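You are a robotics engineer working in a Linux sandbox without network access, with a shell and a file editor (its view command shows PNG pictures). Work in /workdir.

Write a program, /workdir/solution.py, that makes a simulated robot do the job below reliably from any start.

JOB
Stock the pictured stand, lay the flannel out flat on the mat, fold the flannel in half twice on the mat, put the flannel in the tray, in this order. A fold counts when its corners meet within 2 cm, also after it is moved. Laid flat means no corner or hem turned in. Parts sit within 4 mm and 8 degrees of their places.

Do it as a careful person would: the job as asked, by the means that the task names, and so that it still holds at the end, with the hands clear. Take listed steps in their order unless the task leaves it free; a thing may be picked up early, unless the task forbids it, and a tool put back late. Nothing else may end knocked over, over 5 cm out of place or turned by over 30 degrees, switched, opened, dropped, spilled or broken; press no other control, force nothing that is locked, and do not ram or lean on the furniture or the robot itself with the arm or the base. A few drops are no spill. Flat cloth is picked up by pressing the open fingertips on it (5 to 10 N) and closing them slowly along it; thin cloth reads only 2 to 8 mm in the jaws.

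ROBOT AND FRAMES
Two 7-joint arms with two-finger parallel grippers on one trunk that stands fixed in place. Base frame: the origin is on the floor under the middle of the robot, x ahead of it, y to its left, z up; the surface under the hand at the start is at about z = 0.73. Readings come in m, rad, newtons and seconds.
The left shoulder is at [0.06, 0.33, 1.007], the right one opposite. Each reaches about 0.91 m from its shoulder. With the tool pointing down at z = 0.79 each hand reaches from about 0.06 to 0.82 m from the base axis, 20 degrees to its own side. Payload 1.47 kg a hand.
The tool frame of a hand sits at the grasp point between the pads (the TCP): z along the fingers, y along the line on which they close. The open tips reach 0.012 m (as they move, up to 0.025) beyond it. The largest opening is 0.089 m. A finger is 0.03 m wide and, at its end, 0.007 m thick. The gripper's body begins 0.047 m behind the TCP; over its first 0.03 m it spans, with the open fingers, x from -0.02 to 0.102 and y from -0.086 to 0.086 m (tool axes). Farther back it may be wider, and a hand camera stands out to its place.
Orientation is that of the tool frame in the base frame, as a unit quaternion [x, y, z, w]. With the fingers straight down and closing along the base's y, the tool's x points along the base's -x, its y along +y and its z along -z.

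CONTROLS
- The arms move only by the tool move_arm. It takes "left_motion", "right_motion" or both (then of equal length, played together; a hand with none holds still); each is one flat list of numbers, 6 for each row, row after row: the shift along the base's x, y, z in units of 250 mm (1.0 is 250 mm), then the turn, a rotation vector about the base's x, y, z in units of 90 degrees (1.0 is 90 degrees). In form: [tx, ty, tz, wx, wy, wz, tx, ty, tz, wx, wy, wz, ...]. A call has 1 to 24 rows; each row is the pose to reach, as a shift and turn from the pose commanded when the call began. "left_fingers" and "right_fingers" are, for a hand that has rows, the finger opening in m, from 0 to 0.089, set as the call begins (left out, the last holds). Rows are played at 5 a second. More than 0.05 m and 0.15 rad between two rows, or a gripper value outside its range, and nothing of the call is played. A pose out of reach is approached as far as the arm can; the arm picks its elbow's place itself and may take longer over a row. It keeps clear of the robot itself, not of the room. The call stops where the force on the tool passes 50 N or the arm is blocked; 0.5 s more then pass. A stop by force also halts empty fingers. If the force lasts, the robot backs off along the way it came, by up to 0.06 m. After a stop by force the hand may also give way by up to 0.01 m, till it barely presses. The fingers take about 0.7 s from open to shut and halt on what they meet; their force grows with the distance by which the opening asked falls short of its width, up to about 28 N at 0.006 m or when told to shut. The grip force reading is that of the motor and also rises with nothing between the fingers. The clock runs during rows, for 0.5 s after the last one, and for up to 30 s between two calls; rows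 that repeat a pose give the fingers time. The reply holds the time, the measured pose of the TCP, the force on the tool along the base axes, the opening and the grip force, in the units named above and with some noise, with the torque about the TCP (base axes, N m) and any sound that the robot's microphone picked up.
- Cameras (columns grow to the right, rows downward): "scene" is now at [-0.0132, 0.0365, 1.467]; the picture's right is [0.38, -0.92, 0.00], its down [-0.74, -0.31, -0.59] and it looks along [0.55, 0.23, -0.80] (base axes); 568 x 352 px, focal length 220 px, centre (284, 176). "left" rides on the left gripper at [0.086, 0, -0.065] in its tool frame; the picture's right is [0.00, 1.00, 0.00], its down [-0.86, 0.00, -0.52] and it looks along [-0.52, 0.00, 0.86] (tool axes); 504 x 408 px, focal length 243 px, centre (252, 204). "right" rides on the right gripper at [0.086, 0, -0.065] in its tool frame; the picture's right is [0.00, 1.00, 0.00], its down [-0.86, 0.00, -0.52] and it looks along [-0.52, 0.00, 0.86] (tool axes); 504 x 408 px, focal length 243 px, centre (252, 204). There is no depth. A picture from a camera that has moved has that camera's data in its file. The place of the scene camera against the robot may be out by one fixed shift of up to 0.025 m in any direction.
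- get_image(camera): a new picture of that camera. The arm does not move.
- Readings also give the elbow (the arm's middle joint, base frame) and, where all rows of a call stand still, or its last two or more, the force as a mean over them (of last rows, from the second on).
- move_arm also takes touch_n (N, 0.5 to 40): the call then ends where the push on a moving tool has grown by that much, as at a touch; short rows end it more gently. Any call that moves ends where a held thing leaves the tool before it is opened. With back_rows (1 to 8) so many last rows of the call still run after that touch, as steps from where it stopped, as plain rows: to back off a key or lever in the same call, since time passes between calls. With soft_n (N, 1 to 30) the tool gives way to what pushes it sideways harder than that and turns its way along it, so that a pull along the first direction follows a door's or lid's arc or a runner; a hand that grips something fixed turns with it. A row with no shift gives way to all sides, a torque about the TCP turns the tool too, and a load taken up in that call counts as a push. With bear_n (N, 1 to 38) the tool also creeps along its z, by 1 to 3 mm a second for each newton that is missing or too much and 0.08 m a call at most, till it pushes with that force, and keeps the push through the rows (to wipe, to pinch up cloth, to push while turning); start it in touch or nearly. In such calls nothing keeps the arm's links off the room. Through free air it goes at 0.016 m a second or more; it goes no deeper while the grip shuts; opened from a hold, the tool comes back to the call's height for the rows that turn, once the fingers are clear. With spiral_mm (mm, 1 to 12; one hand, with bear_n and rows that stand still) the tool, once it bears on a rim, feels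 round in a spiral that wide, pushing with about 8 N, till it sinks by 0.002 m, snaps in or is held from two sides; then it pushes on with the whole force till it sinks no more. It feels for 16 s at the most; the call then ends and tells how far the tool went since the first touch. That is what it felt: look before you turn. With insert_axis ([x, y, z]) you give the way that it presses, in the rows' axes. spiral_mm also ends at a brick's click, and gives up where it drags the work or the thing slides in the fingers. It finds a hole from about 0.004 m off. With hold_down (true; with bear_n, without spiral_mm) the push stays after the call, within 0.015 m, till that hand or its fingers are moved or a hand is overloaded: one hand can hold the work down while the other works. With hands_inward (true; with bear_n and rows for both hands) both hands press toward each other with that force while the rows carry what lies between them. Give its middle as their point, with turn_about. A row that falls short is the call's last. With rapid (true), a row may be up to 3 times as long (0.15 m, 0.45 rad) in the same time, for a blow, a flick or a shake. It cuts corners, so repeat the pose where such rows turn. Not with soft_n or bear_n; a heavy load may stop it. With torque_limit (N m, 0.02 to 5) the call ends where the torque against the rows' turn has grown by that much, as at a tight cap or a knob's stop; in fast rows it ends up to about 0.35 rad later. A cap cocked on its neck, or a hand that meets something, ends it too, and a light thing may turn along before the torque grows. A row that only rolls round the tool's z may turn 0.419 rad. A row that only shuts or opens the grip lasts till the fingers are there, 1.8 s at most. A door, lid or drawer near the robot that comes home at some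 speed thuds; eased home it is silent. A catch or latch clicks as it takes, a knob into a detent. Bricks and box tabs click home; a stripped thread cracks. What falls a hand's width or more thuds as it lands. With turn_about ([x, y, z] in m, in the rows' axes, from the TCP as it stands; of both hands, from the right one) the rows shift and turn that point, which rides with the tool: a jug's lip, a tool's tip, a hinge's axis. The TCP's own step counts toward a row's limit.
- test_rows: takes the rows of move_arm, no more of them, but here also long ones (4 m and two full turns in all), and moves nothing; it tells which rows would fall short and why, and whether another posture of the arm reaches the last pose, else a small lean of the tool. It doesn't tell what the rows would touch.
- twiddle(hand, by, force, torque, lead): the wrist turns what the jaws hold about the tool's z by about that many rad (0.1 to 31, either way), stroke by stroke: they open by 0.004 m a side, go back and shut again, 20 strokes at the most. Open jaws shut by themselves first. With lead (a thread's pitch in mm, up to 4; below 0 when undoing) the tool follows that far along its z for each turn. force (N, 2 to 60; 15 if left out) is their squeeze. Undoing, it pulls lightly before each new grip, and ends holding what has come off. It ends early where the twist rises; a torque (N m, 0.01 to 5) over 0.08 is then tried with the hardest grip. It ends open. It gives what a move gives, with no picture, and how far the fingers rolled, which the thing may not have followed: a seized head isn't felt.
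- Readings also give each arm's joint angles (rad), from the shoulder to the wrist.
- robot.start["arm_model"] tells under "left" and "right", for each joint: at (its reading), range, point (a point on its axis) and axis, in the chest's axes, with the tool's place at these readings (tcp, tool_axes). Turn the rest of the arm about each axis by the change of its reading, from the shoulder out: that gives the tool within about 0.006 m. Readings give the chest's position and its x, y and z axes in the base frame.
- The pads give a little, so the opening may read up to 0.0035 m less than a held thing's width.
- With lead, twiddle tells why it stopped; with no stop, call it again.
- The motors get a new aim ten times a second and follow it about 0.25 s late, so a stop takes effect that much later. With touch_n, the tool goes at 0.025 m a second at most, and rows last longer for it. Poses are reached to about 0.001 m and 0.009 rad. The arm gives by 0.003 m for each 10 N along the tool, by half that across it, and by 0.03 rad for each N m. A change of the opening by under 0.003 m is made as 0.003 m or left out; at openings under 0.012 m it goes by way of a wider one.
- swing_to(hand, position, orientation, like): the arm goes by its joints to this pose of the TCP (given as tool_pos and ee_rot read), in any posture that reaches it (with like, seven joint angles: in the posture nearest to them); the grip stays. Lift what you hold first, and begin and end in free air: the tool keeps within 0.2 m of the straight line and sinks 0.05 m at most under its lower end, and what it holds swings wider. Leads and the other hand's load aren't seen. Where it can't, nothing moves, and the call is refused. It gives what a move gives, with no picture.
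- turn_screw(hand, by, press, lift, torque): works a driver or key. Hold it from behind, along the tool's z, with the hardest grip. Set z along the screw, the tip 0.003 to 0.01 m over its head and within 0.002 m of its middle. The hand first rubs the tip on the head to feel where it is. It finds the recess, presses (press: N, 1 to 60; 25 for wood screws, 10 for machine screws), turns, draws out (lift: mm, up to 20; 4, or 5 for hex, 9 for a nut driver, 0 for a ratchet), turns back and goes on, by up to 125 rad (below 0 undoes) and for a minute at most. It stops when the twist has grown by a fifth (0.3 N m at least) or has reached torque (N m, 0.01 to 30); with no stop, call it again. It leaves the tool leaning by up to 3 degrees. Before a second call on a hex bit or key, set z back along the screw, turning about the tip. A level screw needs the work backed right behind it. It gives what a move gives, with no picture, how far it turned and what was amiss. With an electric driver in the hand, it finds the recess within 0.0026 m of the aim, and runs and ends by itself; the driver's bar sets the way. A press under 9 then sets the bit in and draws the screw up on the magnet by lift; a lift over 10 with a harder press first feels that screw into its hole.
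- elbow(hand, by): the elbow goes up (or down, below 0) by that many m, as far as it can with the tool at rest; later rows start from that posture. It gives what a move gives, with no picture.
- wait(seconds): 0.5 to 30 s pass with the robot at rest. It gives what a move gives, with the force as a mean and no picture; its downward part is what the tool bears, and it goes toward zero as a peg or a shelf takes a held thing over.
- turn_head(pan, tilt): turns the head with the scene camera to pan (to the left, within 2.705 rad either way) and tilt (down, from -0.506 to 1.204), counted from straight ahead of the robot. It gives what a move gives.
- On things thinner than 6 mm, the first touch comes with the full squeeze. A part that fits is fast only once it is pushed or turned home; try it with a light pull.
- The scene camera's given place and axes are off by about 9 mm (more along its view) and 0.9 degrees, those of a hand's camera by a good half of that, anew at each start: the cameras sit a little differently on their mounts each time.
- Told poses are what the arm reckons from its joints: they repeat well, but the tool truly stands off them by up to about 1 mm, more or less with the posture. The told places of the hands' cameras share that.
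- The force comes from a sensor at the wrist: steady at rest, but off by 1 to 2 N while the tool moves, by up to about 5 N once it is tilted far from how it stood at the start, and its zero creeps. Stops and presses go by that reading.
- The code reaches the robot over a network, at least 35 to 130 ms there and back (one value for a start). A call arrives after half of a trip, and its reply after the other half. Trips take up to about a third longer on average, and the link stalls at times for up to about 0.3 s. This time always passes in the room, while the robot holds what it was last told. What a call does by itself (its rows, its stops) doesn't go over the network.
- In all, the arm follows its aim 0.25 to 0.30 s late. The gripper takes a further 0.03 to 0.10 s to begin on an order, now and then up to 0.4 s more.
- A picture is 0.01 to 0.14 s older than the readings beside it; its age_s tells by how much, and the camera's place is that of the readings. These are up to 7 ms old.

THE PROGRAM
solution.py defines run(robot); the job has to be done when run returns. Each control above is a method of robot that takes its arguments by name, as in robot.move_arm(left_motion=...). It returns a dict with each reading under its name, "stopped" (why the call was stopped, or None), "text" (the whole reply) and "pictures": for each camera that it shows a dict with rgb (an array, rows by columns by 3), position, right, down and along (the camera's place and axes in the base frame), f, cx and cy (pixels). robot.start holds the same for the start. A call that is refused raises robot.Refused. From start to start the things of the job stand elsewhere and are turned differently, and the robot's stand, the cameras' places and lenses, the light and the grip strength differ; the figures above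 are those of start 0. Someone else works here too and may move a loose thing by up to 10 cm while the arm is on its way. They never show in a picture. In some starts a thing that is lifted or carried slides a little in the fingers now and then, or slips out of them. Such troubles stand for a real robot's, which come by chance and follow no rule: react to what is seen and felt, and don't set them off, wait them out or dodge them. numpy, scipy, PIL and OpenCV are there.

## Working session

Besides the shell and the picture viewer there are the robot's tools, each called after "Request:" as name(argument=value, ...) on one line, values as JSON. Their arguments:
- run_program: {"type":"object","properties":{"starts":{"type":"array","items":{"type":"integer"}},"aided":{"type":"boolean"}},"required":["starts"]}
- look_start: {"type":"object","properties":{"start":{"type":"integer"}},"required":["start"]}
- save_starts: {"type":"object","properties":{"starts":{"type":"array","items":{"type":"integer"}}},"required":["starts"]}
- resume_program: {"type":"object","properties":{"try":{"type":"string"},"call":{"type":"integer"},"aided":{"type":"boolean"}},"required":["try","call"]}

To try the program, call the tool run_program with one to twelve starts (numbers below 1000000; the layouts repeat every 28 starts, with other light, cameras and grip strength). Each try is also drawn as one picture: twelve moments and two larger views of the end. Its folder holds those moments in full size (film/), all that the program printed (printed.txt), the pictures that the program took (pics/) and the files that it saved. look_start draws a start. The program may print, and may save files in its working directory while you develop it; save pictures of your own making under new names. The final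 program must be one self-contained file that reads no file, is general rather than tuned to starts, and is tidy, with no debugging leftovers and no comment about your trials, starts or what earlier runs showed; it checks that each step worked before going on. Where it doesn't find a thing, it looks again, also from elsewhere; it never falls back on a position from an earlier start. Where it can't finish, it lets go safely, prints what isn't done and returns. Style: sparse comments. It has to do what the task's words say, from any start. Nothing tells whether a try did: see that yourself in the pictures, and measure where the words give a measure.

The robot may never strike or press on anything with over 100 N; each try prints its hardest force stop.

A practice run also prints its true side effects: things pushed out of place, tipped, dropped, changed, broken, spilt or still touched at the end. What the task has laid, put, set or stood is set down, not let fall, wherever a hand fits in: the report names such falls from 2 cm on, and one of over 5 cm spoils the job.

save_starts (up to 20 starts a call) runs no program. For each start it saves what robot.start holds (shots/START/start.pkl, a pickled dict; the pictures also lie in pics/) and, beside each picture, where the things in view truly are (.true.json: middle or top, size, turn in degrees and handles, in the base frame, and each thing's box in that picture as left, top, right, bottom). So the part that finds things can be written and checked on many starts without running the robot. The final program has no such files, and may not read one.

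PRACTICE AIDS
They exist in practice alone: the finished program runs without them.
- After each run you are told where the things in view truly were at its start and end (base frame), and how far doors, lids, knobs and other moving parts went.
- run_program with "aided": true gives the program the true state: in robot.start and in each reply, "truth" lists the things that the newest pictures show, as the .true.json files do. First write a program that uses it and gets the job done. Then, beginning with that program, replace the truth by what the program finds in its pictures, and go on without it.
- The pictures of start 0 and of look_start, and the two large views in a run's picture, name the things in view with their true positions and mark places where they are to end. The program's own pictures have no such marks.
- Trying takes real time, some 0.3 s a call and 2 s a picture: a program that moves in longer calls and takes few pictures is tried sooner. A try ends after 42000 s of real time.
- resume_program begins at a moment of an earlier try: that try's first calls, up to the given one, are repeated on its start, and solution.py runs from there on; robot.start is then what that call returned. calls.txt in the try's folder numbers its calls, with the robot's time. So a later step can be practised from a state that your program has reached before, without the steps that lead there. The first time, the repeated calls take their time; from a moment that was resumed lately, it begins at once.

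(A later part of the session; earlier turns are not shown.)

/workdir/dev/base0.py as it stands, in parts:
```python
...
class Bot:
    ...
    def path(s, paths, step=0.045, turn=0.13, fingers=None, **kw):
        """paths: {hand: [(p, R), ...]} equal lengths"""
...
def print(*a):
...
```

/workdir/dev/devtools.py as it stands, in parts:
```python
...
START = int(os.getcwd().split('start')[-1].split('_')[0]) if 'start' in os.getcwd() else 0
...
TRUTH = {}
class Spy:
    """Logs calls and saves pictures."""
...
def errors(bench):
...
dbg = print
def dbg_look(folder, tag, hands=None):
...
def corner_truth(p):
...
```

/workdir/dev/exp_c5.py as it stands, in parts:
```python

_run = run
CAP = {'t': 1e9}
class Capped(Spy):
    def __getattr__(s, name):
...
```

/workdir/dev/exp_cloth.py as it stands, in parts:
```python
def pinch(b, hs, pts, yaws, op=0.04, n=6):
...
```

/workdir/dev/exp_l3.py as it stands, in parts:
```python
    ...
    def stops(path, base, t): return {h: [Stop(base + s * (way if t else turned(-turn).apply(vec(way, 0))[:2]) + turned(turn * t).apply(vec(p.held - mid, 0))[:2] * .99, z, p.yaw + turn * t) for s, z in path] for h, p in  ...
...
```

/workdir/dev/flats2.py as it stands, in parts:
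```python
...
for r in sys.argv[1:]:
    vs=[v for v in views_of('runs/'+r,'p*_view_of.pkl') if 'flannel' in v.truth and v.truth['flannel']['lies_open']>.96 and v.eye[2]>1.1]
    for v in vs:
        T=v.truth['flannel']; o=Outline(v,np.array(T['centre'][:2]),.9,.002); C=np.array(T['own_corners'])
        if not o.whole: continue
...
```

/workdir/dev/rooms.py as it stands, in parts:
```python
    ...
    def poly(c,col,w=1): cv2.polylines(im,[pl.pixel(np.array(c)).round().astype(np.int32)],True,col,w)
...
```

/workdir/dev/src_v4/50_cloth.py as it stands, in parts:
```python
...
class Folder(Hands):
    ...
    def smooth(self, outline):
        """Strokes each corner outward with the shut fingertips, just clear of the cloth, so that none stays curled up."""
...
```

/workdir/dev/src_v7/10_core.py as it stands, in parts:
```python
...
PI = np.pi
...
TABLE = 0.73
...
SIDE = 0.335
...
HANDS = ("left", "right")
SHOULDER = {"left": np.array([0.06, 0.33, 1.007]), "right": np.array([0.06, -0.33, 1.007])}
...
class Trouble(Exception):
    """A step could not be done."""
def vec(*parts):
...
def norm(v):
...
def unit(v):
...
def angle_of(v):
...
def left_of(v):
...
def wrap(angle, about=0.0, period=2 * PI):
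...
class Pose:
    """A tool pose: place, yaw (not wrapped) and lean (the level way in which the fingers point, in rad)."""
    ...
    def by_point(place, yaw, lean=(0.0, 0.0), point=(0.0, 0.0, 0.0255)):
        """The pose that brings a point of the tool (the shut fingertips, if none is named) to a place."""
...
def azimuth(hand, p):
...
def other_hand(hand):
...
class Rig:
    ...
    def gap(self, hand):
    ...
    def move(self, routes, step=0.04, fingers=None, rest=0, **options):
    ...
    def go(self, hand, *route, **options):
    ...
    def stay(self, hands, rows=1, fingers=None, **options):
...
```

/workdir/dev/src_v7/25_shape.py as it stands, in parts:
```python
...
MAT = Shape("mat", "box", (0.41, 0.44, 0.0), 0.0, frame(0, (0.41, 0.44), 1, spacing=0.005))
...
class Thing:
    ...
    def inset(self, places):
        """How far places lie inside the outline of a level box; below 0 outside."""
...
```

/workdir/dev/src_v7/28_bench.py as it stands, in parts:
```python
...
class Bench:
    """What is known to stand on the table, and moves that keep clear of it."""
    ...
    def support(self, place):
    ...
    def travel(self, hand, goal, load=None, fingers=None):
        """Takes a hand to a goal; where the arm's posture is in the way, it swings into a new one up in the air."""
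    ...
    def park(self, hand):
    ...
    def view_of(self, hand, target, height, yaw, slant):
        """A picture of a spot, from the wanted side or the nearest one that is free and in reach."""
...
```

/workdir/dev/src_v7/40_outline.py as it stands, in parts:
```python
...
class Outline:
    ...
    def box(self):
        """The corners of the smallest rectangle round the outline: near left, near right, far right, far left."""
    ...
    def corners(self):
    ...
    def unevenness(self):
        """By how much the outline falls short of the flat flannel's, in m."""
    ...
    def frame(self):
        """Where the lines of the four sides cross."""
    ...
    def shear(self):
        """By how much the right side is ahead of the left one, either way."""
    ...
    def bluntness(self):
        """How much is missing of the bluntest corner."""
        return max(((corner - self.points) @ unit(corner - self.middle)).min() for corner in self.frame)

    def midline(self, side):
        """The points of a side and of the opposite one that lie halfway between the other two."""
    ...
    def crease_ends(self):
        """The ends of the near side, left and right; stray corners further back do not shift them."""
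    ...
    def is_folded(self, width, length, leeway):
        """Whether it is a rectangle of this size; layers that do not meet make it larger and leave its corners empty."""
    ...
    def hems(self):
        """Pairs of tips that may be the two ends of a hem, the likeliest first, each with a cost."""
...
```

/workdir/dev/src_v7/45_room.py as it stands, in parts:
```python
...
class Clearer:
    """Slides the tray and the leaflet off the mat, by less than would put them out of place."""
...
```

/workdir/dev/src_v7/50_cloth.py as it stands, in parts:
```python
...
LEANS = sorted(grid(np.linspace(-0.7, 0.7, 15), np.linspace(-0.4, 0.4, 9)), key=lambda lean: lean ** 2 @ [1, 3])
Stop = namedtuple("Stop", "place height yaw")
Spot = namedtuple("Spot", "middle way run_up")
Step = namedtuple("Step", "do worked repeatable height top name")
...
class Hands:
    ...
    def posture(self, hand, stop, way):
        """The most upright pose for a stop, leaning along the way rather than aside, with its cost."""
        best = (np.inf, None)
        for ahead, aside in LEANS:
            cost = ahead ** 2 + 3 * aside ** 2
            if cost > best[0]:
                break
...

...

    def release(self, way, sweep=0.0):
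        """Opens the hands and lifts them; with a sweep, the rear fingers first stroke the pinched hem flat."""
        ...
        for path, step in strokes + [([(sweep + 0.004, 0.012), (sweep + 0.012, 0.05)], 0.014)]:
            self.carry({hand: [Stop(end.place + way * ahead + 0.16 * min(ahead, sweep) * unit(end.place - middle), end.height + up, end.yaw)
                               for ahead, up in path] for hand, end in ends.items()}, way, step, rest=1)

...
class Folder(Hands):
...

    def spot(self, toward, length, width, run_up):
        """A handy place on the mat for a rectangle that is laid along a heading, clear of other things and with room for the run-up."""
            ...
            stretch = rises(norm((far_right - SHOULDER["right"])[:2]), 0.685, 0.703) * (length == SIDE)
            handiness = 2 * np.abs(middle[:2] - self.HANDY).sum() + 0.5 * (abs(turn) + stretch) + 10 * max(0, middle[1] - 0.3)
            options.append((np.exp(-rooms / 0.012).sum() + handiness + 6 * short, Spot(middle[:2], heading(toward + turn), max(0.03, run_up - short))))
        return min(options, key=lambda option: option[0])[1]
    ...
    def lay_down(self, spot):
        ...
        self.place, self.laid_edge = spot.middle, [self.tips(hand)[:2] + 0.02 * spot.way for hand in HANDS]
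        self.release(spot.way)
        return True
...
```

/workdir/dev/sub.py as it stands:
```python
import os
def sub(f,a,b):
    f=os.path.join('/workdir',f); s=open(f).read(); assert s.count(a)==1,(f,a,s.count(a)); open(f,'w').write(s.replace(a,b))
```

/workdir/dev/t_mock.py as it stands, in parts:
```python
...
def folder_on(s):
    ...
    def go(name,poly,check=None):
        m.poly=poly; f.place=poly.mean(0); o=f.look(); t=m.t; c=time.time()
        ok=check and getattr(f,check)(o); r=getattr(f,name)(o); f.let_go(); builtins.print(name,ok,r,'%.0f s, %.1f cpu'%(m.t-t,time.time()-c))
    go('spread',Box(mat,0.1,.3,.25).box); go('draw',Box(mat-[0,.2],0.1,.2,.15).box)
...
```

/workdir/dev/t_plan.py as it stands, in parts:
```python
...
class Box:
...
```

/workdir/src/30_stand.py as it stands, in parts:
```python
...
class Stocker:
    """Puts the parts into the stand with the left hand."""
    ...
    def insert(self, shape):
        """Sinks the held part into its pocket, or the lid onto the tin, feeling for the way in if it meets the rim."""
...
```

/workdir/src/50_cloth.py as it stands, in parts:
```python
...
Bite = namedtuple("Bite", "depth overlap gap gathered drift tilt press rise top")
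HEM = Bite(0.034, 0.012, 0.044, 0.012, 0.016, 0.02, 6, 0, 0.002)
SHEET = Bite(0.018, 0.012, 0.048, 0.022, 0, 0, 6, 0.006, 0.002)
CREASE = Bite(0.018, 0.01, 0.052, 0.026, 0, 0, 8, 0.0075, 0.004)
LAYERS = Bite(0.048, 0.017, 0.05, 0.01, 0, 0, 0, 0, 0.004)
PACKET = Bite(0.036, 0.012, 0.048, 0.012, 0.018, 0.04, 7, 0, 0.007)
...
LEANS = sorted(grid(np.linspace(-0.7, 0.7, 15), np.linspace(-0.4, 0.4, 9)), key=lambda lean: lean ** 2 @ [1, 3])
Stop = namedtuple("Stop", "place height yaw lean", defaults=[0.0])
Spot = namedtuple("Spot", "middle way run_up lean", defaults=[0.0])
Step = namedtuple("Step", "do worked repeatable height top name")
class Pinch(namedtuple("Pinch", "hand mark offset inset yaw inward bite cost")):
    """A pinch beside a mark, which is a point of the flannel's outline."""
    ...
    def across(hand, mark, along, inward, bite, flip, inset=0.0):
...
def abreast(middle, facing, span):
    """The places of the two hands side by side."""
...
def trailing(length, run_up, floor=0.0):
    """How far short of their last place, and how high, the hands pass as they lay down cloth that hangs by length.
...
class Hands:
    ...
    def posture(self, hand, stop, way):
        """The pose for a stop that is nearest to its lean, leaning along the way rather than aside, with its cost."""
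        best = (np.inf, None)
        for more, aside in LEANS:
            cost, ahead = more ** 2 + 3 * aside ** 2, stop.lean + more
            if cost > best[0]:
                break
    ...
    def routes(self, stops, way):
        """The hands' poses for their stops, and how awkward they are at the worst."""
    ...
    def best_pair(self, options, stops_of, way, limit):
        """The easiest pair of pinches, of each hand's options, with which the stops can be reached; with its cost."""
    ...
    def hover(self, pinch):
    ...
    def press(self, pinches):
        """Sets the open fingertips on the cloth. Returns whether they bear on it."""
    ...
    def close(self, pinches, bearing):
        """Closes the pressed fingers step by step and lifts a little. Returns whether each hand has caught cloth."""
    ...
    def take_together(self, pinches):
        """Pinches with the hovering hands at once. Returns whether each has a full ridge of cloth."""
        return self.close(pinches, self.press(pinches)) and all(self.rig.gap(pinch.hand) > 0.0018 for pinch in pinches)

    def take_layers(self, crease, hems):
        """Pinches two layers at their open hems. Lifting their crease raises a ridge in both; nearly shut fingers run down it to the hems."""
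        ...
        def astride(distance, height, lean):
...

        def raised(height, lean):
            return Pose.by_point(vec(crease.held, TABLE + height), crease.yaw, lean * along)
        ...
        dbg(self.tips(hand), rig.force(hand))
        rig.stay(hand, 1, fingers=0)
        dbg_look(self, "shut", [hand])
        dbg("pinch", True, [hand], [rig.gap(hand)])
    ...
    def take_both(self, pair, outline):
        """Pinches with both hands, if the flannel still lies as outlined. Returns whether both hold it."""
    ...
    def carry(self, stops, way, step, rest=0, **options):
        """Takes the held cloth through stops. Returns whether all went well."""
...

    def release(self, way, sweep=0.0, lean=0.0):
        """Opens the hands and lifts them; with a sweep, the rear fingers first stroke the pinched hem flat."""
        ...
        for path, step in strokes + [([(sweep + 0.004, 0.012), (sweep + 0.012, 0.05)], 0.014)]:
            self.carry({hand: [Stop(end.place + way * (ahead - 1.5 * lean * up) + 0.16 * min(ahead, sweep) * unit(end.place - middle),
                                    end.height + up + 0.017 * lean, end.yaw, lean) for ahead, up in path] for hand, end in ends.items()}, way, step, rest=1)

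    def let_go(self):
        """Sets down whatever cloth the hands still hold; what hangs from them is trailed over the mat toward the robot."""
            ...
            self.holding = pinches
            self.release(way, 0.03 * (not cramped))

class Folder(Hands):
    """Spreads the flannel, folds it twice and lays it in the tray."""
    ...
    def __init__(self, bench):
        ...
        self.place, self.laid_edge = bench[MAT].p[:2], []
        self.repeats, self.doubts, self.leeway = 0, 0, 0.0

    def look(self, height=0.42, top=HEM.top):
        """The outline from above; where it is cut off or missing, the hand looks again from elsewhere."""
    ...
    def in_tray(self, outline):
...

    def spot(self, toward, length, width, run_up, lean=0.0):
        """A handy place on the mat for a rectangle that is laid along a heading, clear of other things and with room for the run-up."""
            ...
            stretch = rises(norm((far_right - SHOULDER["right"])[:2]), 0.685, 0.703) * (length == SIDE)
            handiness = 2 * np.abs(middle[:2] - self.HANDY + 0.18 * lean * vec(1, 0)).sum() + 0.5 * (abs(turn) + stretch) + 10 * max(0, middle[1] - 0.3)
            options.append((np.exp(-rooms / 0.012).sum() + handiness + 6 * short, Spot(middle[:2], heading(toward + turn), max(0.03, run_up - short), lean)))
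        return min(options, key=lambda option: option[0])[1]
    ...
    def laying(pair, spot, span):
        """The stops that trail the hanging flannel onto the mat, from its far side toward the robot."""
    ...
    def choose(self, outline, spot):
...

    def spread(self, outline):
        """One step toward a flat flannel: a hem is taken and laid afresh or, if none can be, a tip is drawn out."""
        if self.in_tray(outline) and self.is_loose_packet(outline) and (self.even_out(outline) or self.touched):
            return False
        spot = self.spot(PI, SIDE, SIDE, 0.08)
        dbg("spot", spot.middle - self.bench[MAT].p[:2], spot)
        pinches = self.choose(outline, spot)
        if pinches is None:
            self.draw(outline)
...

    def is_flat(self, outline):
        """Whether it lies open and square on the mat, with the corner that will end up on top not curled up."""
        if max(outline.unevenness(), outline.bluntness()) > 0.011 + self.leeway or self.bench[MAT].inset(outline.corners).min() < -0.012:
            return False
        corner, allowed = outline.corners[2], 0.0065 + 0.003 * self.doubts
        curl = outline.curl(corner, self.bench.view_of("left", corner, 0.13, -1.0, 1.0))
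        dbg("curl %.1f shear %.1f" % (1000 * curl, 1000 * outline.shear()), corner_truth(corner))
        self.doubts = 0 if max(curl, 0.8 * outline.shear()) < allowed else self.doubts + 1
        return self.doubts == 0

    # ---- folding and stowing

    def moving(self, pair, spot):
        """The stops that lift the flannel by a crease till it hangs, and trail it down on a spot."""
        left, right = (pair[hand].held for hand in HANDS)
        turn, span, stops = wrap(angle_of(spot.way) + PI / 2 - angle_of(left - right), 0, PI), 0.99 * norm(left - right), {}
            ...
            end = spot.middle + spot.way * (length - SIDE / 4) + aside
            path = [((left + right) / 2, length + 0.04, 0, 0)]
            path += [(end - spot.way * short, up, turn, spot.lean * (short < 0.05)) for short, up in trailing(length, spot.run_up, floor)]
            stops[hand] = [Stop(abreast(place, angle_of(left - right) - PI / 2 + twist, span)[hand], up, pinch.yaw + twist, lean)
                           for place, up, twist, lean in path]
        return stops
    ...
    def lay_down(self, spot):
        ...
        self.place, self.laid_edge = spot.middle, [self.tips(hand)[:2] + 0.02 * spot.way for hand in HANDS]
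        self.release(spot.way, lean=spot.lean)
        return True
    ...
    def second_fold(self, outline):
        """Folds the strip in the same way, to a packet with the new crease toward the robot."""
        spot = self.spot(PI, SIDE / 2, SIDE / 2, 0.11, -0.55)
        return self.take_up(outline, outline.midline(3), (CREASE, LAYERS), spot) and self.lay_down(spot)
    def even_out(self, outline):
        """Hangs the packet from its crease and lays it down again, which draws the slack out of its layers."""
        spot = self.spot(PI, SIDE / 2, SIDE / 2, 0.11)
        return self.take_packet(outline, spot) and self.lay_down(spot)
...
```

```bash
cd /workdir; cp -r src dev/src_v8; python3 - <<'E'
import sys; sys.path.insert(0,'dev')
from sub import sub
F='src/50_cloth.py'
sub(F,'''Stop = namedtuple("Stop", "place height yaw lean", defaults=[0.0])
Spot = namedtuple("Spot", "middle way run_up lean", defaults=[0.0])''','''Stop = namedtuple("Stop", "place height yaw")
Spot = namedtuple("Spot", "middle way run_up")''')
sub(F,'LAYERS = Bite(0.048,','LAYERS = Bite(0.045,')
sub(F,'''        """The pose for a stop that is nearest to its lean, leaning along the way rather than aside, with its cost."""
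        best = (np.inf, None)
        for more, aside in LEANS:
            cost, ahead = more ** 2 + 3 * aside ** 2, stop.lean + more
''','''        """The most upright pose for a stop, leaning along the way rather than aside, with its cost."""
        best = (np.inf, None)
        for ahead, aside in LEANS:
            cost = ahead ** 2 + 3 * aside ** 2
''')
sub(F,'def release(self, way, sweep=0.0, lean=0.0):','def release(self, way, sweep=0.0):')
sub(F,'''            self.carry({hand: [Stop(end.place + way * (ahead - 1.5 * lean * up) + 0.16 * min(ahead, sweep) * unit(end.place - middle),
                                    end.height + up + 0.017 * lean, end.yaw, lean) for ahead, up in path] for hand, end in ends.items()}, way, step, rest=1)''',
'''            self.carry({hand: [Stop(end.place + way * ahead + 0.16 * min(ahead, sweep) * unit(end.place - middle), end.height + up, end.yaw)
                               for ahead, up in path] for hand, end in ends.items()}, way, step, rest=1)''')
sub(F,'def spot(self, toward, length, width, run_up, lean=0.0):','def spot(self, toward, length, width, run_up):')
sub(F,'middle[:2] - self.HANDY + 0.18 * lean * vec(1, 0))','middle[:2] - self.HANDY)')
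sub(F,'max(0.03, run_up - short), lean)))','max(0.03, run_up - short))))')
sub(F,'''            path = [((left + right) / 2, length + 0.04, 0, 0)]
            path += [(end - spot.way * short, up, turn, spot.lean * (short < 0.05)) for short, up in trailing(length, spot.run_up, floor)]
            stops[hand] = [Stop(abreast(place, angle_of(left - right) - PI / 2 + twist, span)[hand], up, pinch.yaw + twist, lean)
                           for place, up, twist, lean in path]''','''            path = [((left + right) / 2, length + 0.04, 0)] + [(end - spot.way * short, up, turn) for short, up in trailing(length, spot.run_up, floor)]
            stops[hand] = [Stop(abreast(place, angle_of(left - right) - PI / 2 + twist, span)[hand], up, pinch.yaw + twist) for place, up, twist in path]''')
sub(F,'self.release(spot.way, lean=spot.lean)','self.release(spot.way)')
sub(F,'SIDE / 2, SIDE / 2, 0.11, -0.55)','SIDE / 2, SIDE / 2, 0.11)')
s=open(F).read()
a=s.index('        def raised(height, lean):'); b=s.index('        rig.stay(hand, 1, fingers=0)\n        dbg_look(self, "shut", [hand])')
s=s[:a]+'''        def raised(lean):
            return Pose.by_point(vec(crease.held, TABLE + 0.058), crease.yaw, lean * along)

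        rig.go(hand, astride(0.08, 0.085, 0.5), fingers=hems.bite.gap)
        rig.go(crease.hand, raised(0.15), step=0.008, rest=1)
        dbg_look(self, "lift", [hand])
        rig.go(hand, astride(0.056, 0.055, 0.5), astride(0.048, 0.032, 0.5), step=0.01, rest=1)
        rig.stay(hand, 3, fingers=hems.bite.gathered)
        rig.move({hand: [astride(norm(hems.held - crease.held) - 0.011, 0.01, 0.26)], crease.hand: [raised(0)]}, step=0.008, rest=2)
'''+s[b:]
open(F,'w').write(s)
sub(F,'''        """Pinches with the hovering hands at once. Returns whether each has a full ridge of cloth."""
        return self.close(pinches, self.press(pinches)) and all(self.rig.gap(pinch.hand) > 0.0018 for pinch in pinches)''',
'''        """Pinches with the hovering hands at once. Returns whether each has a full ridge of cloth; one that jams the jaws loses its inner layers."""
        return self.close(pinches, self.press(pinches)) and all(0.0018 < self.rig.gap(pinch.hand) < 0.0095 for pinch in pinches)''')
sub(F,'self.release(way, 0.03 * (not cramped))','self.release(way, 0.03 * (not cramped and all(pinch.bite.top < PACKET.top for pinch in pinches.values())))')
# smoothing and peeling
sub(F,'''    def spread(self, outline):
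        """One step toward a flat flannel: a hem is taken and laid afresh or, if none can be, a tip is drawn out."""
        if self.in_tray(outline) and self.is_loose_packet(outline) and (self.even_out(outline) or self.touched):
            return False
        spot = self.spot(PI, SIDE, SIDE, 0.08)
        dbg("spot", spot.middle - self.bench[MAT].p[:2], spot)
        pinches = self.choose(outline, spot)
''','''    def smooth(self, corner, way):
        """Strokes a corner outward with the shut fingertips, just clear of the cloth, so that it unrolls."""
        options, floor = [], self.bench.support(corner - 0.02 * way) - TABLE
        for hand, flip in itertools.product(HANDS, (-PI / 2, PI / 2)):
            yaw = wrap(angle_of(way) + flip, azimuth(hand, corner) - PI)
            route, cost = self.routes({hand: [Stop(corner + way * ahead, floor + up, yaw)
                                              for ahead, up in ((-0.06, 0.04), (-0.055, 0.005), (-0.035, 0.003), (0.002, 0.003), (0.006, 0.04))]}, way)
            options.append((cost + 0.05 * abs(yaw + PI / 2) + 0.5 * norm(corner - SHOULDER[hand][:2]), hand, route[hand]))
        cost, hand, route = min(options, key=lambda option: option[0])
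        dbg("stroke", hand, round(cost, 2), corner_truth(corner))
        self.bench.park(other_hand(hand))
        if cost < 4 and self.bench.travel(hand, route[0], fingers=0):
            self.rig.go(hand, route[1], step=0.012, rest=1)
            self.rig.go(hand, *route[2:], step=0.008, rest=1)

    def peel(self, outline, spot):
        """Lifts only the top of a packet, near its open far side, so that it falls open. Returns whether the hands took it."""
        along = unit(outline.box[2] - outline.box[3])
        options = {hand: [Pinch.across(hand, mark - 0.04 * left_of(along), side * along, -left_of(along), SHEET, flip, 0.01) for flip in (0, PI)]
                   for hand, mark, side in zip(HANDS, outline.box[:1:-1], (1, -1))}
        pair = self.best_pair(options, lambda pair: self.laying(pair, spot, SIDE / 2), -spot.way, 8)[1]
        dbg("peel", pair and [(p.mark, round(p.yaw, 2)) for p in pair.values()])
        if pair and self.take_both(pair, outline):
            self.lay(pair, spot)
        return self.touched

    def spread(self, outline):
        """One step toward a flat flannel: rolled corners are smoothed, a hem is taken and laid afresh or, if none can be, a tip is drawn out."""
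        rolled, self.rolled, self.smoothed = self.rolled, [], bool(self.rolled)
        for corner in rolled:
            self.smooth(corner, unit(corner - outline.middle))
        if rolled:
            return True
        if self.in_tray(outline) and self.is_loose_packet(outline) and (self.even_out(outline) or self.touched):
            return False
        spot = self.spot(PI, SIDE, SIDE, 0.08)
        dbg("spot", spot.middle - self.bench[MAT].p[:2], spot)
        if self.laid_edge and outline.is_folded(SIDE / 2, SIDE / 2, 0.035) and not self.missed and self.peel(outline, spot):
            return True
        pinches = self.choose(outline, spot)
''')
s=open(F).read()
a=s.index('    def is_flat(self, outline):'); b=s.index('    # ---- folding and stowing')
s=s[:a]+'''    def is_flat(self, outline):
        """Whether it lies open and square on the mat, with the corner that will end up on top not curled up. Notes corners to smooth."""
        uneven, blunt = outline.unevenness(), outline.bluntness()
        if uneven > 0.022 or self.bench[MAT].inset(outline.corners).min() < -0.012:
            return False
        curl = outline.curl(outline.corners[2], self.bench.view_of("left", outline.corners[2], 0.13, -1.0, 1.0))
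        dbg("curl %.1f shear %.1f" % (1000 * curl, 1000 * outline.shear()), corner_truth(outline.corners[2]), (1000 * blunt).round())
        if not self.smoothed:
            self.rolled = list(outline.frame[(blunt > 0.0065) | (curl > vec(1, 1, 0.0085, 1))])
        if self.rolled or max(uneven - 0.011, blunt.max() - 0.0095) > self.leeway:
            return False
        self.doubts = 0 if max(curl, 0.8 * outline.shear()) < 0.0065 + 0.002 * self.doubts else self.doubts + 1
        return self.doubts == 0

'''+s[b:]
open(F,'w').write(s)
sub(F,'''        self.repeats, self.doubts, self.leeway = 0, 0, 0.0
''','''        self.repeats, self.doubts, self.leeway = 0, 0, 0.0
        self.rolled, self.smoothed = [], False
''')
G='src/40_outline.py'
sub(G,'''        """How much is missing of the bluntest corner."""
        return max(((corner - self.points) @ unit(corner - self.middle)).min() for corner in self.frame)''','''        """How much is missing of each corner."""
        return np.array([((corner - self.points) @ unit(corner - self.middle)).min() for corner in self.frame])''')
E
grep -n 'lean' src/50_cloth.py; cat dev/t_plan.py | head -40
```

```text
15:LEANS = sorted(grid(np.linspace(-0.7, 0.7, 15), np.linspace(-0.4, 0.4, 9)), key=lambda lean: lean ** 2 @ [1, 3])
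80:        """The most upright pose for a stop, leaning along the way rather than aside, with its cost."""
209:        def astride(distance, height, lean):
210:            return Pose.by_point(vec(crease.held + distance * along, TABLE + height), hems.yaw, -lean * along)
212:        def raised(lean):
213:            return Pose.by_point(vec(crease.held, TABLE + 0.058), crease.yaw, lean * along)
import sys; sys.path.insert(0,'/workdir/dev')
from t_cloth import *
import builtins, lib
class Box:
    def __init__(s, m, yaw, l, w): s.middle=m; s.box = s.corners = np.array([m+turned(yaw).apply([x*l/2,y*w/2,0])[:2] for x,y in ((-1,1),(-1,-1),(1,-1),(1,1))])
    def midline(s,k): return np.array([s.box[k]+s.box[(k+1)%4],s.box[(k+2)%4]+s.box[(k+3)%4]])/2
    def crease_ends(s): return s.box[:2]
def cleared(s):
    b=bench_of(s); b.wall=b[MAT].p[1]+.6; c=Clearer(b)
    tray=b[TRAY]; g=c.tray_goal(tray)
    if g: b.note(g)
    L=b[LEAFLET]; L=b.note(Thing(LEAFLET,L.p,turned(wrap(L.yaw,0,PI))))
    if b[MAT].inset(footprint(L)).max()>.003:
        turn=np.clip(-L.yaw,-.3,.3); b.note(shifted(L,.039*heading(L.yaw+turn/2),turn))
    st=b[STAND]; intr=b[MAT].inset(st.hull()).max()
    if intr>.02: b.note(shifted(st,(0,intr),0))
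    return b
if __name__=='__main__':
  for s in map(int, sys.argv[1:] or range(28)):
    b=cleared(s); t0=time.time(); out=['%2d'%s]
    f=Folder(b); spot=f.spot(PI,SIDE,SIDE,.08); t1=time.time()-t0; m,psi=spot.middle,angle_of(-spot.way); o=Box(m,psi,SIDE,SIDE); C=o.box
    out.append('%s %.2f in %.3f r%.2f'%(np.round(m,2),psi,b[MAT].inset(C).min(),spot.run_up))
    pair={'left':Pinch.across('left',C[0],unit(C[1]-C[0]),heading(psi),HEM,0),'right':Pinch.across('right',C[1],unit(C[0]-C[1]),heading(psi),HEM,0)}
    r,cost=f.routes(f.laying(pair,spot,.311),heading(psi)); out.append('lay %.2f'%cost)
    o.tips=[Tip(C[k],0,PI/2,{1:unit(C[(k+1)%4]-C[k]),-1:unit(C[k-1]-C[k])}) for k in range(4)]; out.append('flip '+' '.join('%.1f'%min(f.strain(p) for p in f.pinches(h,o.tips[k],sd)) for h,k,sd in (('right',2,1),('left',3,-1))))
    vp=[viewpoint(C[2],.13,-1+t,1.0) for t in (0,-.3,.3)]; out.append('vp '+''.join('01'[bool(within_reach('left',p) and b.hand_room(p)>.015)] for p in vp))
    f.take_both=lambda *a: False; logs=[]
    f.spot.__func__.__globals__['dbg']=lambda *a: logs.append(a)
    b.park=lambda h:0; b.travel=lambda *a,**k:False
    def rep(n): _,cost,sp,ps=logs[-1]; out.append('%s %.2f %s r%.2f'%(n,cost,sp.middle.round(2),sp.run_up)); return sp.middle,sp.way
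    f.first_fold(o); mid,way=rep('f1'); f.second_fold(Box(mid,wrap(angle_of(way)+PI/2,0,PI),SIDE,SIDE/2)); mid,way=rep('f2')
    Clearer.find_tray=lambda self: self.bench[TRAY]
    f.even_out(Box(mid,wrap(angle_of(way),0,PI),SIDE/2,SIDE/2)); mid,way=rep('ev')
    f.stow(Box(mid,wrap(angle_of(way),0,PI),SIDE/2,SIDE/2)); rep('st')
    builtins.print(' | '.join(out),'%.1f %.0fs'%(t1,time.time()-t0),flush=True)
```

```bash
cd /workdir; python3 - <<'E'
import sys; sys.path.insert(0,'dev')
from sub import sub
F='src/50_cloth.py'
sub(F,'''        if self.laid_edge and outline.is_folded(SIDE / 2, SIDE / 2, 0.035) and not self.missed and self.peel(outline, spot):
            return True
''','''        self.peeled = self.laid_edge and not self.peeled and outline.is_folded(SIDE / 2, SIDE / 2, 0.035) and self.peel(outline, spot)
        if self.peeled:
            return True
''')
sub(F,'self.rolled, self.smoothed = [], False','self.rolled, self.smoothed, self.peeled = [], False, False')
sub(F,'SHEET, flip, 0.01) for flip','SHEET, flip) for flip')
E
cat > dev/exp_c6.py <<'E'

_run = run
CAP = {'t': 1180}
class Capped(Spy):
    def __getattr__(s, name):
        if s.last['t'] > CAP['t']: raise Trouble('time cap')
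        return Spy.__getattr__(s, name)
_survey = Bench.survey
def _told(bench):
    _survey(bench)
    print(errors(bench), '\nwall', bench.wall - bench[MAT].p[1], bench.rig.mount)
Bench.survey = _told
Stocker.run = Stocker.steady_stand

def true_state():
    t = TRUTH.get('flannel'); c = np.array(t['own_corners'])
    worst = 1000 * max(norm(a - b) for a in c for b in c)
    pairs = sorted(1000 * norm(c[i] - c[j]) for i in range(4) for j in range(i))[:2]
    return t, c, worst, pairs
LINE = []
def dbg(*a):
    print(*a)
    if a[0] == 'pinch': LINE.append('g' + ','.join('%.1f' % (1000 * g) for g in a[3]))
    elif str(a[0]).startswith('choose'): LINE.append(a[0][7:10])
    elif str(a[0]).startswith('curl'): LINE.append(a[0].replace(' ', '') + a[1].replace(' ', '') + 'b%d' % a[2].max())
    elif a[0] in ('stroke', 'peel', 'variant'): LINE.append(a[0][:3] + (a[1] if a[0] == 'variant' else ''))
    elif a[0] == 'STEP':
        t, c, worst, pairs = true_state()
        builtins.print(a[1][:4] + a[1][-4:], ' '.join(LINE), 'o%.2f' % t['lies_open'], 'A%.0f' % worst if worst < 90 else 'P%.0f,%.0f' % tuple(pairs) if pairs[1] < 60 else '',
                       'z' + ','.join('%d' % round(1000 * (z - .73)) for z in c[:, 2]), '>%d' % a[3], a[4], flush=True)
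        LINE.clear()

COUNT = [START // 28 + START % 28]
WIDE = PACKET._replace(gap=0.054, drift=0.021)
_take_both = Folder.take_both
def _variant(self, pair, outline):
    if pair['right'].bite.top != PACKET.top: return _take_both(self, pair, outline)
    COUNT[0] += 1
    name = 'ABEC'[COUNT[0] % 4]; dbg('variant', name)
    right = pair['right']
    if name == 'E':
        pair['right'] = right._replace(offset=right.offset + right.inward * right.bite.drift, bite=LAYERS._replace(depth=0.04))
        self.bench.park("left")
        return (self.hover(pair["right"]) and self.hover(pair["left"]) and self.take_together([pair["left"]]) and self.take_layers(pair["left"], pair["right"]))
    pair['right'] = right._replace(mark=right.mark + right.inward * {'A': 0, 'B': -0.009, 'C': 0.009}[name])
    return _take_both(self, pair, outline)
Folder.take_both = _variant
Folder.take_packet = lambda self, outline, spot: self.take_up(outline, outline.crease_ends(), [WIDE] * 2, spot)
def _second(self, outline):
    spot = self.spot(PI, SIDE / 2, SIDE / 2, 0.11)
    if not self.take_up(outline, outline.midline(3), (CREASE, LAYERS), spot): return False
    if START % 2:
        dbg_look(self, 'first_high')
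        stops = self.moving(self.holding, spot)
        self.carry({hand: stops[hand][1:3] for hand in HANDS}, spot.way, 0.02, rest=2); self.carry({hand: stops[hand][3:] for hand in HANDS}, spot.way, 0.024, rest=1)
        dbg_look(self, 'first_down'); LINE.append('1st%.0f' % true_state()[2])
        self.carry({hand: [stops[hand][-1]._replace(place=stops[hand][-1].place - .05 * spot.way, height=stops[hand][0].height), stops[hand][1]] for hand in HANDS}, spot.way, 0.022, rest=1)
    return self.lay_down(spot)
def _frun(self):
    def untouched_sheet(outline): return not self.touched and outline.unevenness() < 0.016
    def untouched_strip(outline): return not self.touched and outline.is_folded(SIDE / 2, SIDE, self.leeway + 0.004)
    def strip(o): print('verdict strip', self.is_strip(o)); return true_state()[3][1] <= 26 and true_state()[2] > 300 and o.is_folded(SIDE / 2, SIDE, 0.01)
    def packet(o): print('verdict packet', self.is_packet(o), self.is_loose_packet(o)); return true_state()[2] < 45
    steps = [Step(self.spread, self.is_flat, None, 0.42, HEM.top, "flat"),
             Step(self.first_fold, strip, untouched_sheet, 0.35, CREASE.top, "fold once"),
             Step(lambda o: _second(self, o), packet, untouched_strip, 0.28, PACKET.top, "fold gain")] + [Step(self.even_out, packet, packet, 0.28, PACKET.top, "even")] * 5
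    self.bench.lowest = TABLE + 0.13
    Clearer(self.bench).run()
    done, stalls, outline = 0, 0, self.look()
    for count in range(99):
        step, self.touched, self.leeway = steps[done], False, 0.0003 * max(0, min(count, 12) - 8)
        finished = step.do(outline)
        self.let_go()
        outline = self.look(step.height, step.top)
        if finished and step.worked(outline): done, stalls = done + 1, 0
        elif done and stalls < 3 and step.repeatable(outline): stalls += 1
        else: done = 0
        dbg("STEP", step.name, "->", done, "t=%.0f" % self.rig.now["t"])
        done %= len(steps)
Folder.run = _frun
def run(robot):
    spy = Capped(robot)
    _run(spy)
    builtins.print('end t=%.0f' % spy.last['t'])
E
cat > dev/t_mock6.py <<'E'
import sys; sys.path.insert(0,'/workdir/dev')
from t_mock import *
G=Folder.spot.__globals__
import lib
exec(open('/workdir/dev/exp_c6.py').read().replace('class Capped(Spy)','class Capped').replace('_run = run',''),G:=dict(G,START=393,TRUTH={'flannel':{'own_corners':np.zeros((4,3)),'lies_open':1}},builtins=builtins,errors=None))
f,m=folder_on(int(sys.argv[1])); mat=f.bench[MAT].p[:2]
def go(name,poly,fn=None):
    m.poly=poly; f.place=poly.mean(0); o=f.look(); t=m.t; c=time.time()
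    r=fn(f,o) if fn else getattr(f,name)(o); f.let_go(); builtins.print(name,r,'%.0f s, %.1f cpu'%(m.t-t,time.time()-c),f.rolled,f.peeled)
B=Box(mat,0,.335,.335).box
cut=np.array([B[0],B[1],B[2]-[.017,0],B[2]+[0,.017],B[3]])
go('is_flat',cut); go('spread',cut); go('is_flat',B)
go('second',Box(mat,0,.335,.17).box,G['_second'])
for k in range(4): go('even_out',Box(mat-[.05,.05],0,.17,.17).box)
m.log=[]; go('spread',Box(mat-[.05,.05],0,.17,.17).box); builtins.print([(l[0][0],l[1].tolist()) for l in m.log][4:])
E
python3 dev/t_mock6.py 5 2>&1 | cut -c1-1500 | tail -40; python3 dev/t_mock.py 5 2>&1 | tail -12 | cut -c1-200
```

```text
is_flat False 3 s, 0.0 cpu [array([0.6174, 0.0281])] False
spread True 8 s, 0.1 cpu [] False
is_flat True 3 s, 0.0 cpu [] False
second True 54 s, 0.5 cpu [] False
variant A
even_out True 36 s, 0.5 cpu [] False
variant B
even_out True 36 s, 0.5 cpu [] False
variant E
even_out True 46 s, 0.4 cpu [] False
variant C
even_out True 36 s, 0.5 cpu [] False
spread True 48 s, 0.5 cpu [] True
[('r', [0.44, 0.063, 0.838]), ('r', [0.445, 0.073, 0.79]), ('l', [0.445, 0.218, 0.79]), ('l', [0.445, 0.218, 0.735]), ('r', [0.445, 0.073, 0.735]), ('l', [0.445, 0.218, 0.735]), ('r', [0.445, 0.073, 0.735]), ('l', [0.445, 0.218, 0.735]), ('r', [0.445, 0.073, 0.735]), ('l', [0.445, 0.218, 0.735]), ('r', [0.445, 0.073, 0.735]), ('l', [0.445, 0.218, 0.735]), ('r', [0.445, 0.073, 0.735]), ('l', [0.445, 0.218, 0.741]), ('r', [0.445, 0.073, 0.741]), ('l', [0.445, 0.218, 0.741]), ('r', [0.445, 0.073, 0.741]), ('l', [0.445, 0.218, 0.761]), ('r', [0.445, 0.073, 0.761]), ('l', [0.538, 0.268, 1.071]), ('r', [0.538, 0.122, 1.076]), ('l', [0.538, 0.34, 1.071]), ('r', [0.538, 0.05, 1.072]), ('l', [0.538, 0.355, 1.071]), ('r', [0.538, 0.036, 1.071]), ('l', [0.688, 0.352, 1.039]), ('r',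 [0.688, 0.038, 1.044]), ('l', [0.307, 0.352, 0.738]), ('r', [0.307, 0.038, 0.738]), ('l', [0.307, 0.352, 0.738]), ('r', [0.307, 0.038, 0.738]), ('l', [0.247, 0.362, 0.737]), ('r', [0.247, 0.028, 0.734]), ('l', [0.235, 0.362, 0.791]), ('r', [0.235, 0.028, 0.788])]
spread None True 59 s, 0.9 cpu
draw None None 33 s, 0.2 cpu
first_fold True True 36 s, 0.6 cpu
second_fold True True 44 s, 0.5 cpu
even_out True True 35 s, 0.6 cpu
stow None True 37 s, 0.6 cpu
spread False False 36 s, 0.5 cpu
[[0.25, 0.1, 0.742], [0.25, 0.1, 0.742], [0.22, 0.1, 0.738], [0.208, 0.1, 0.792]]
[[0.405, -0.179, 0.758], [0.405, -0.179, 0.758], [0.393, -0.179, 0.808]]
[[0.32, 0.2, 0.742], [0.32, 0.2, 0.742], [0.32, 0.2, 0.742], [0.29, 0.2, 0.738], [0.278, 0.2, 0.792]]
```

```bash
cd /workdir && wc -l src/* && cat dev/build.sh
```

```text
   286 src/10_core.py
   127 src/20_view.py
   342 src/25_shape.py
   131 src/28_bench.py
   434 src/30_stand.py
   162 src/40_outline.py
   121 src/45_room.py
   637 src/50_cloth.py
    22 src/90_main.py
  2262 total
#!/bin/bash
# build.sh -> final program (dbg lines stripped);  build.sh exp.py -> dev program
cd /workdir
if [ -z "$1" ]; then cat src/*.py | grep -vE '^\s*dbg(_look)?\(' > solution.py; else cat src/*.py dev/devtools.py "$@" > solution.py; fi
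python3 -c "import ast;ast.parse(open('solution.py').read())"
```

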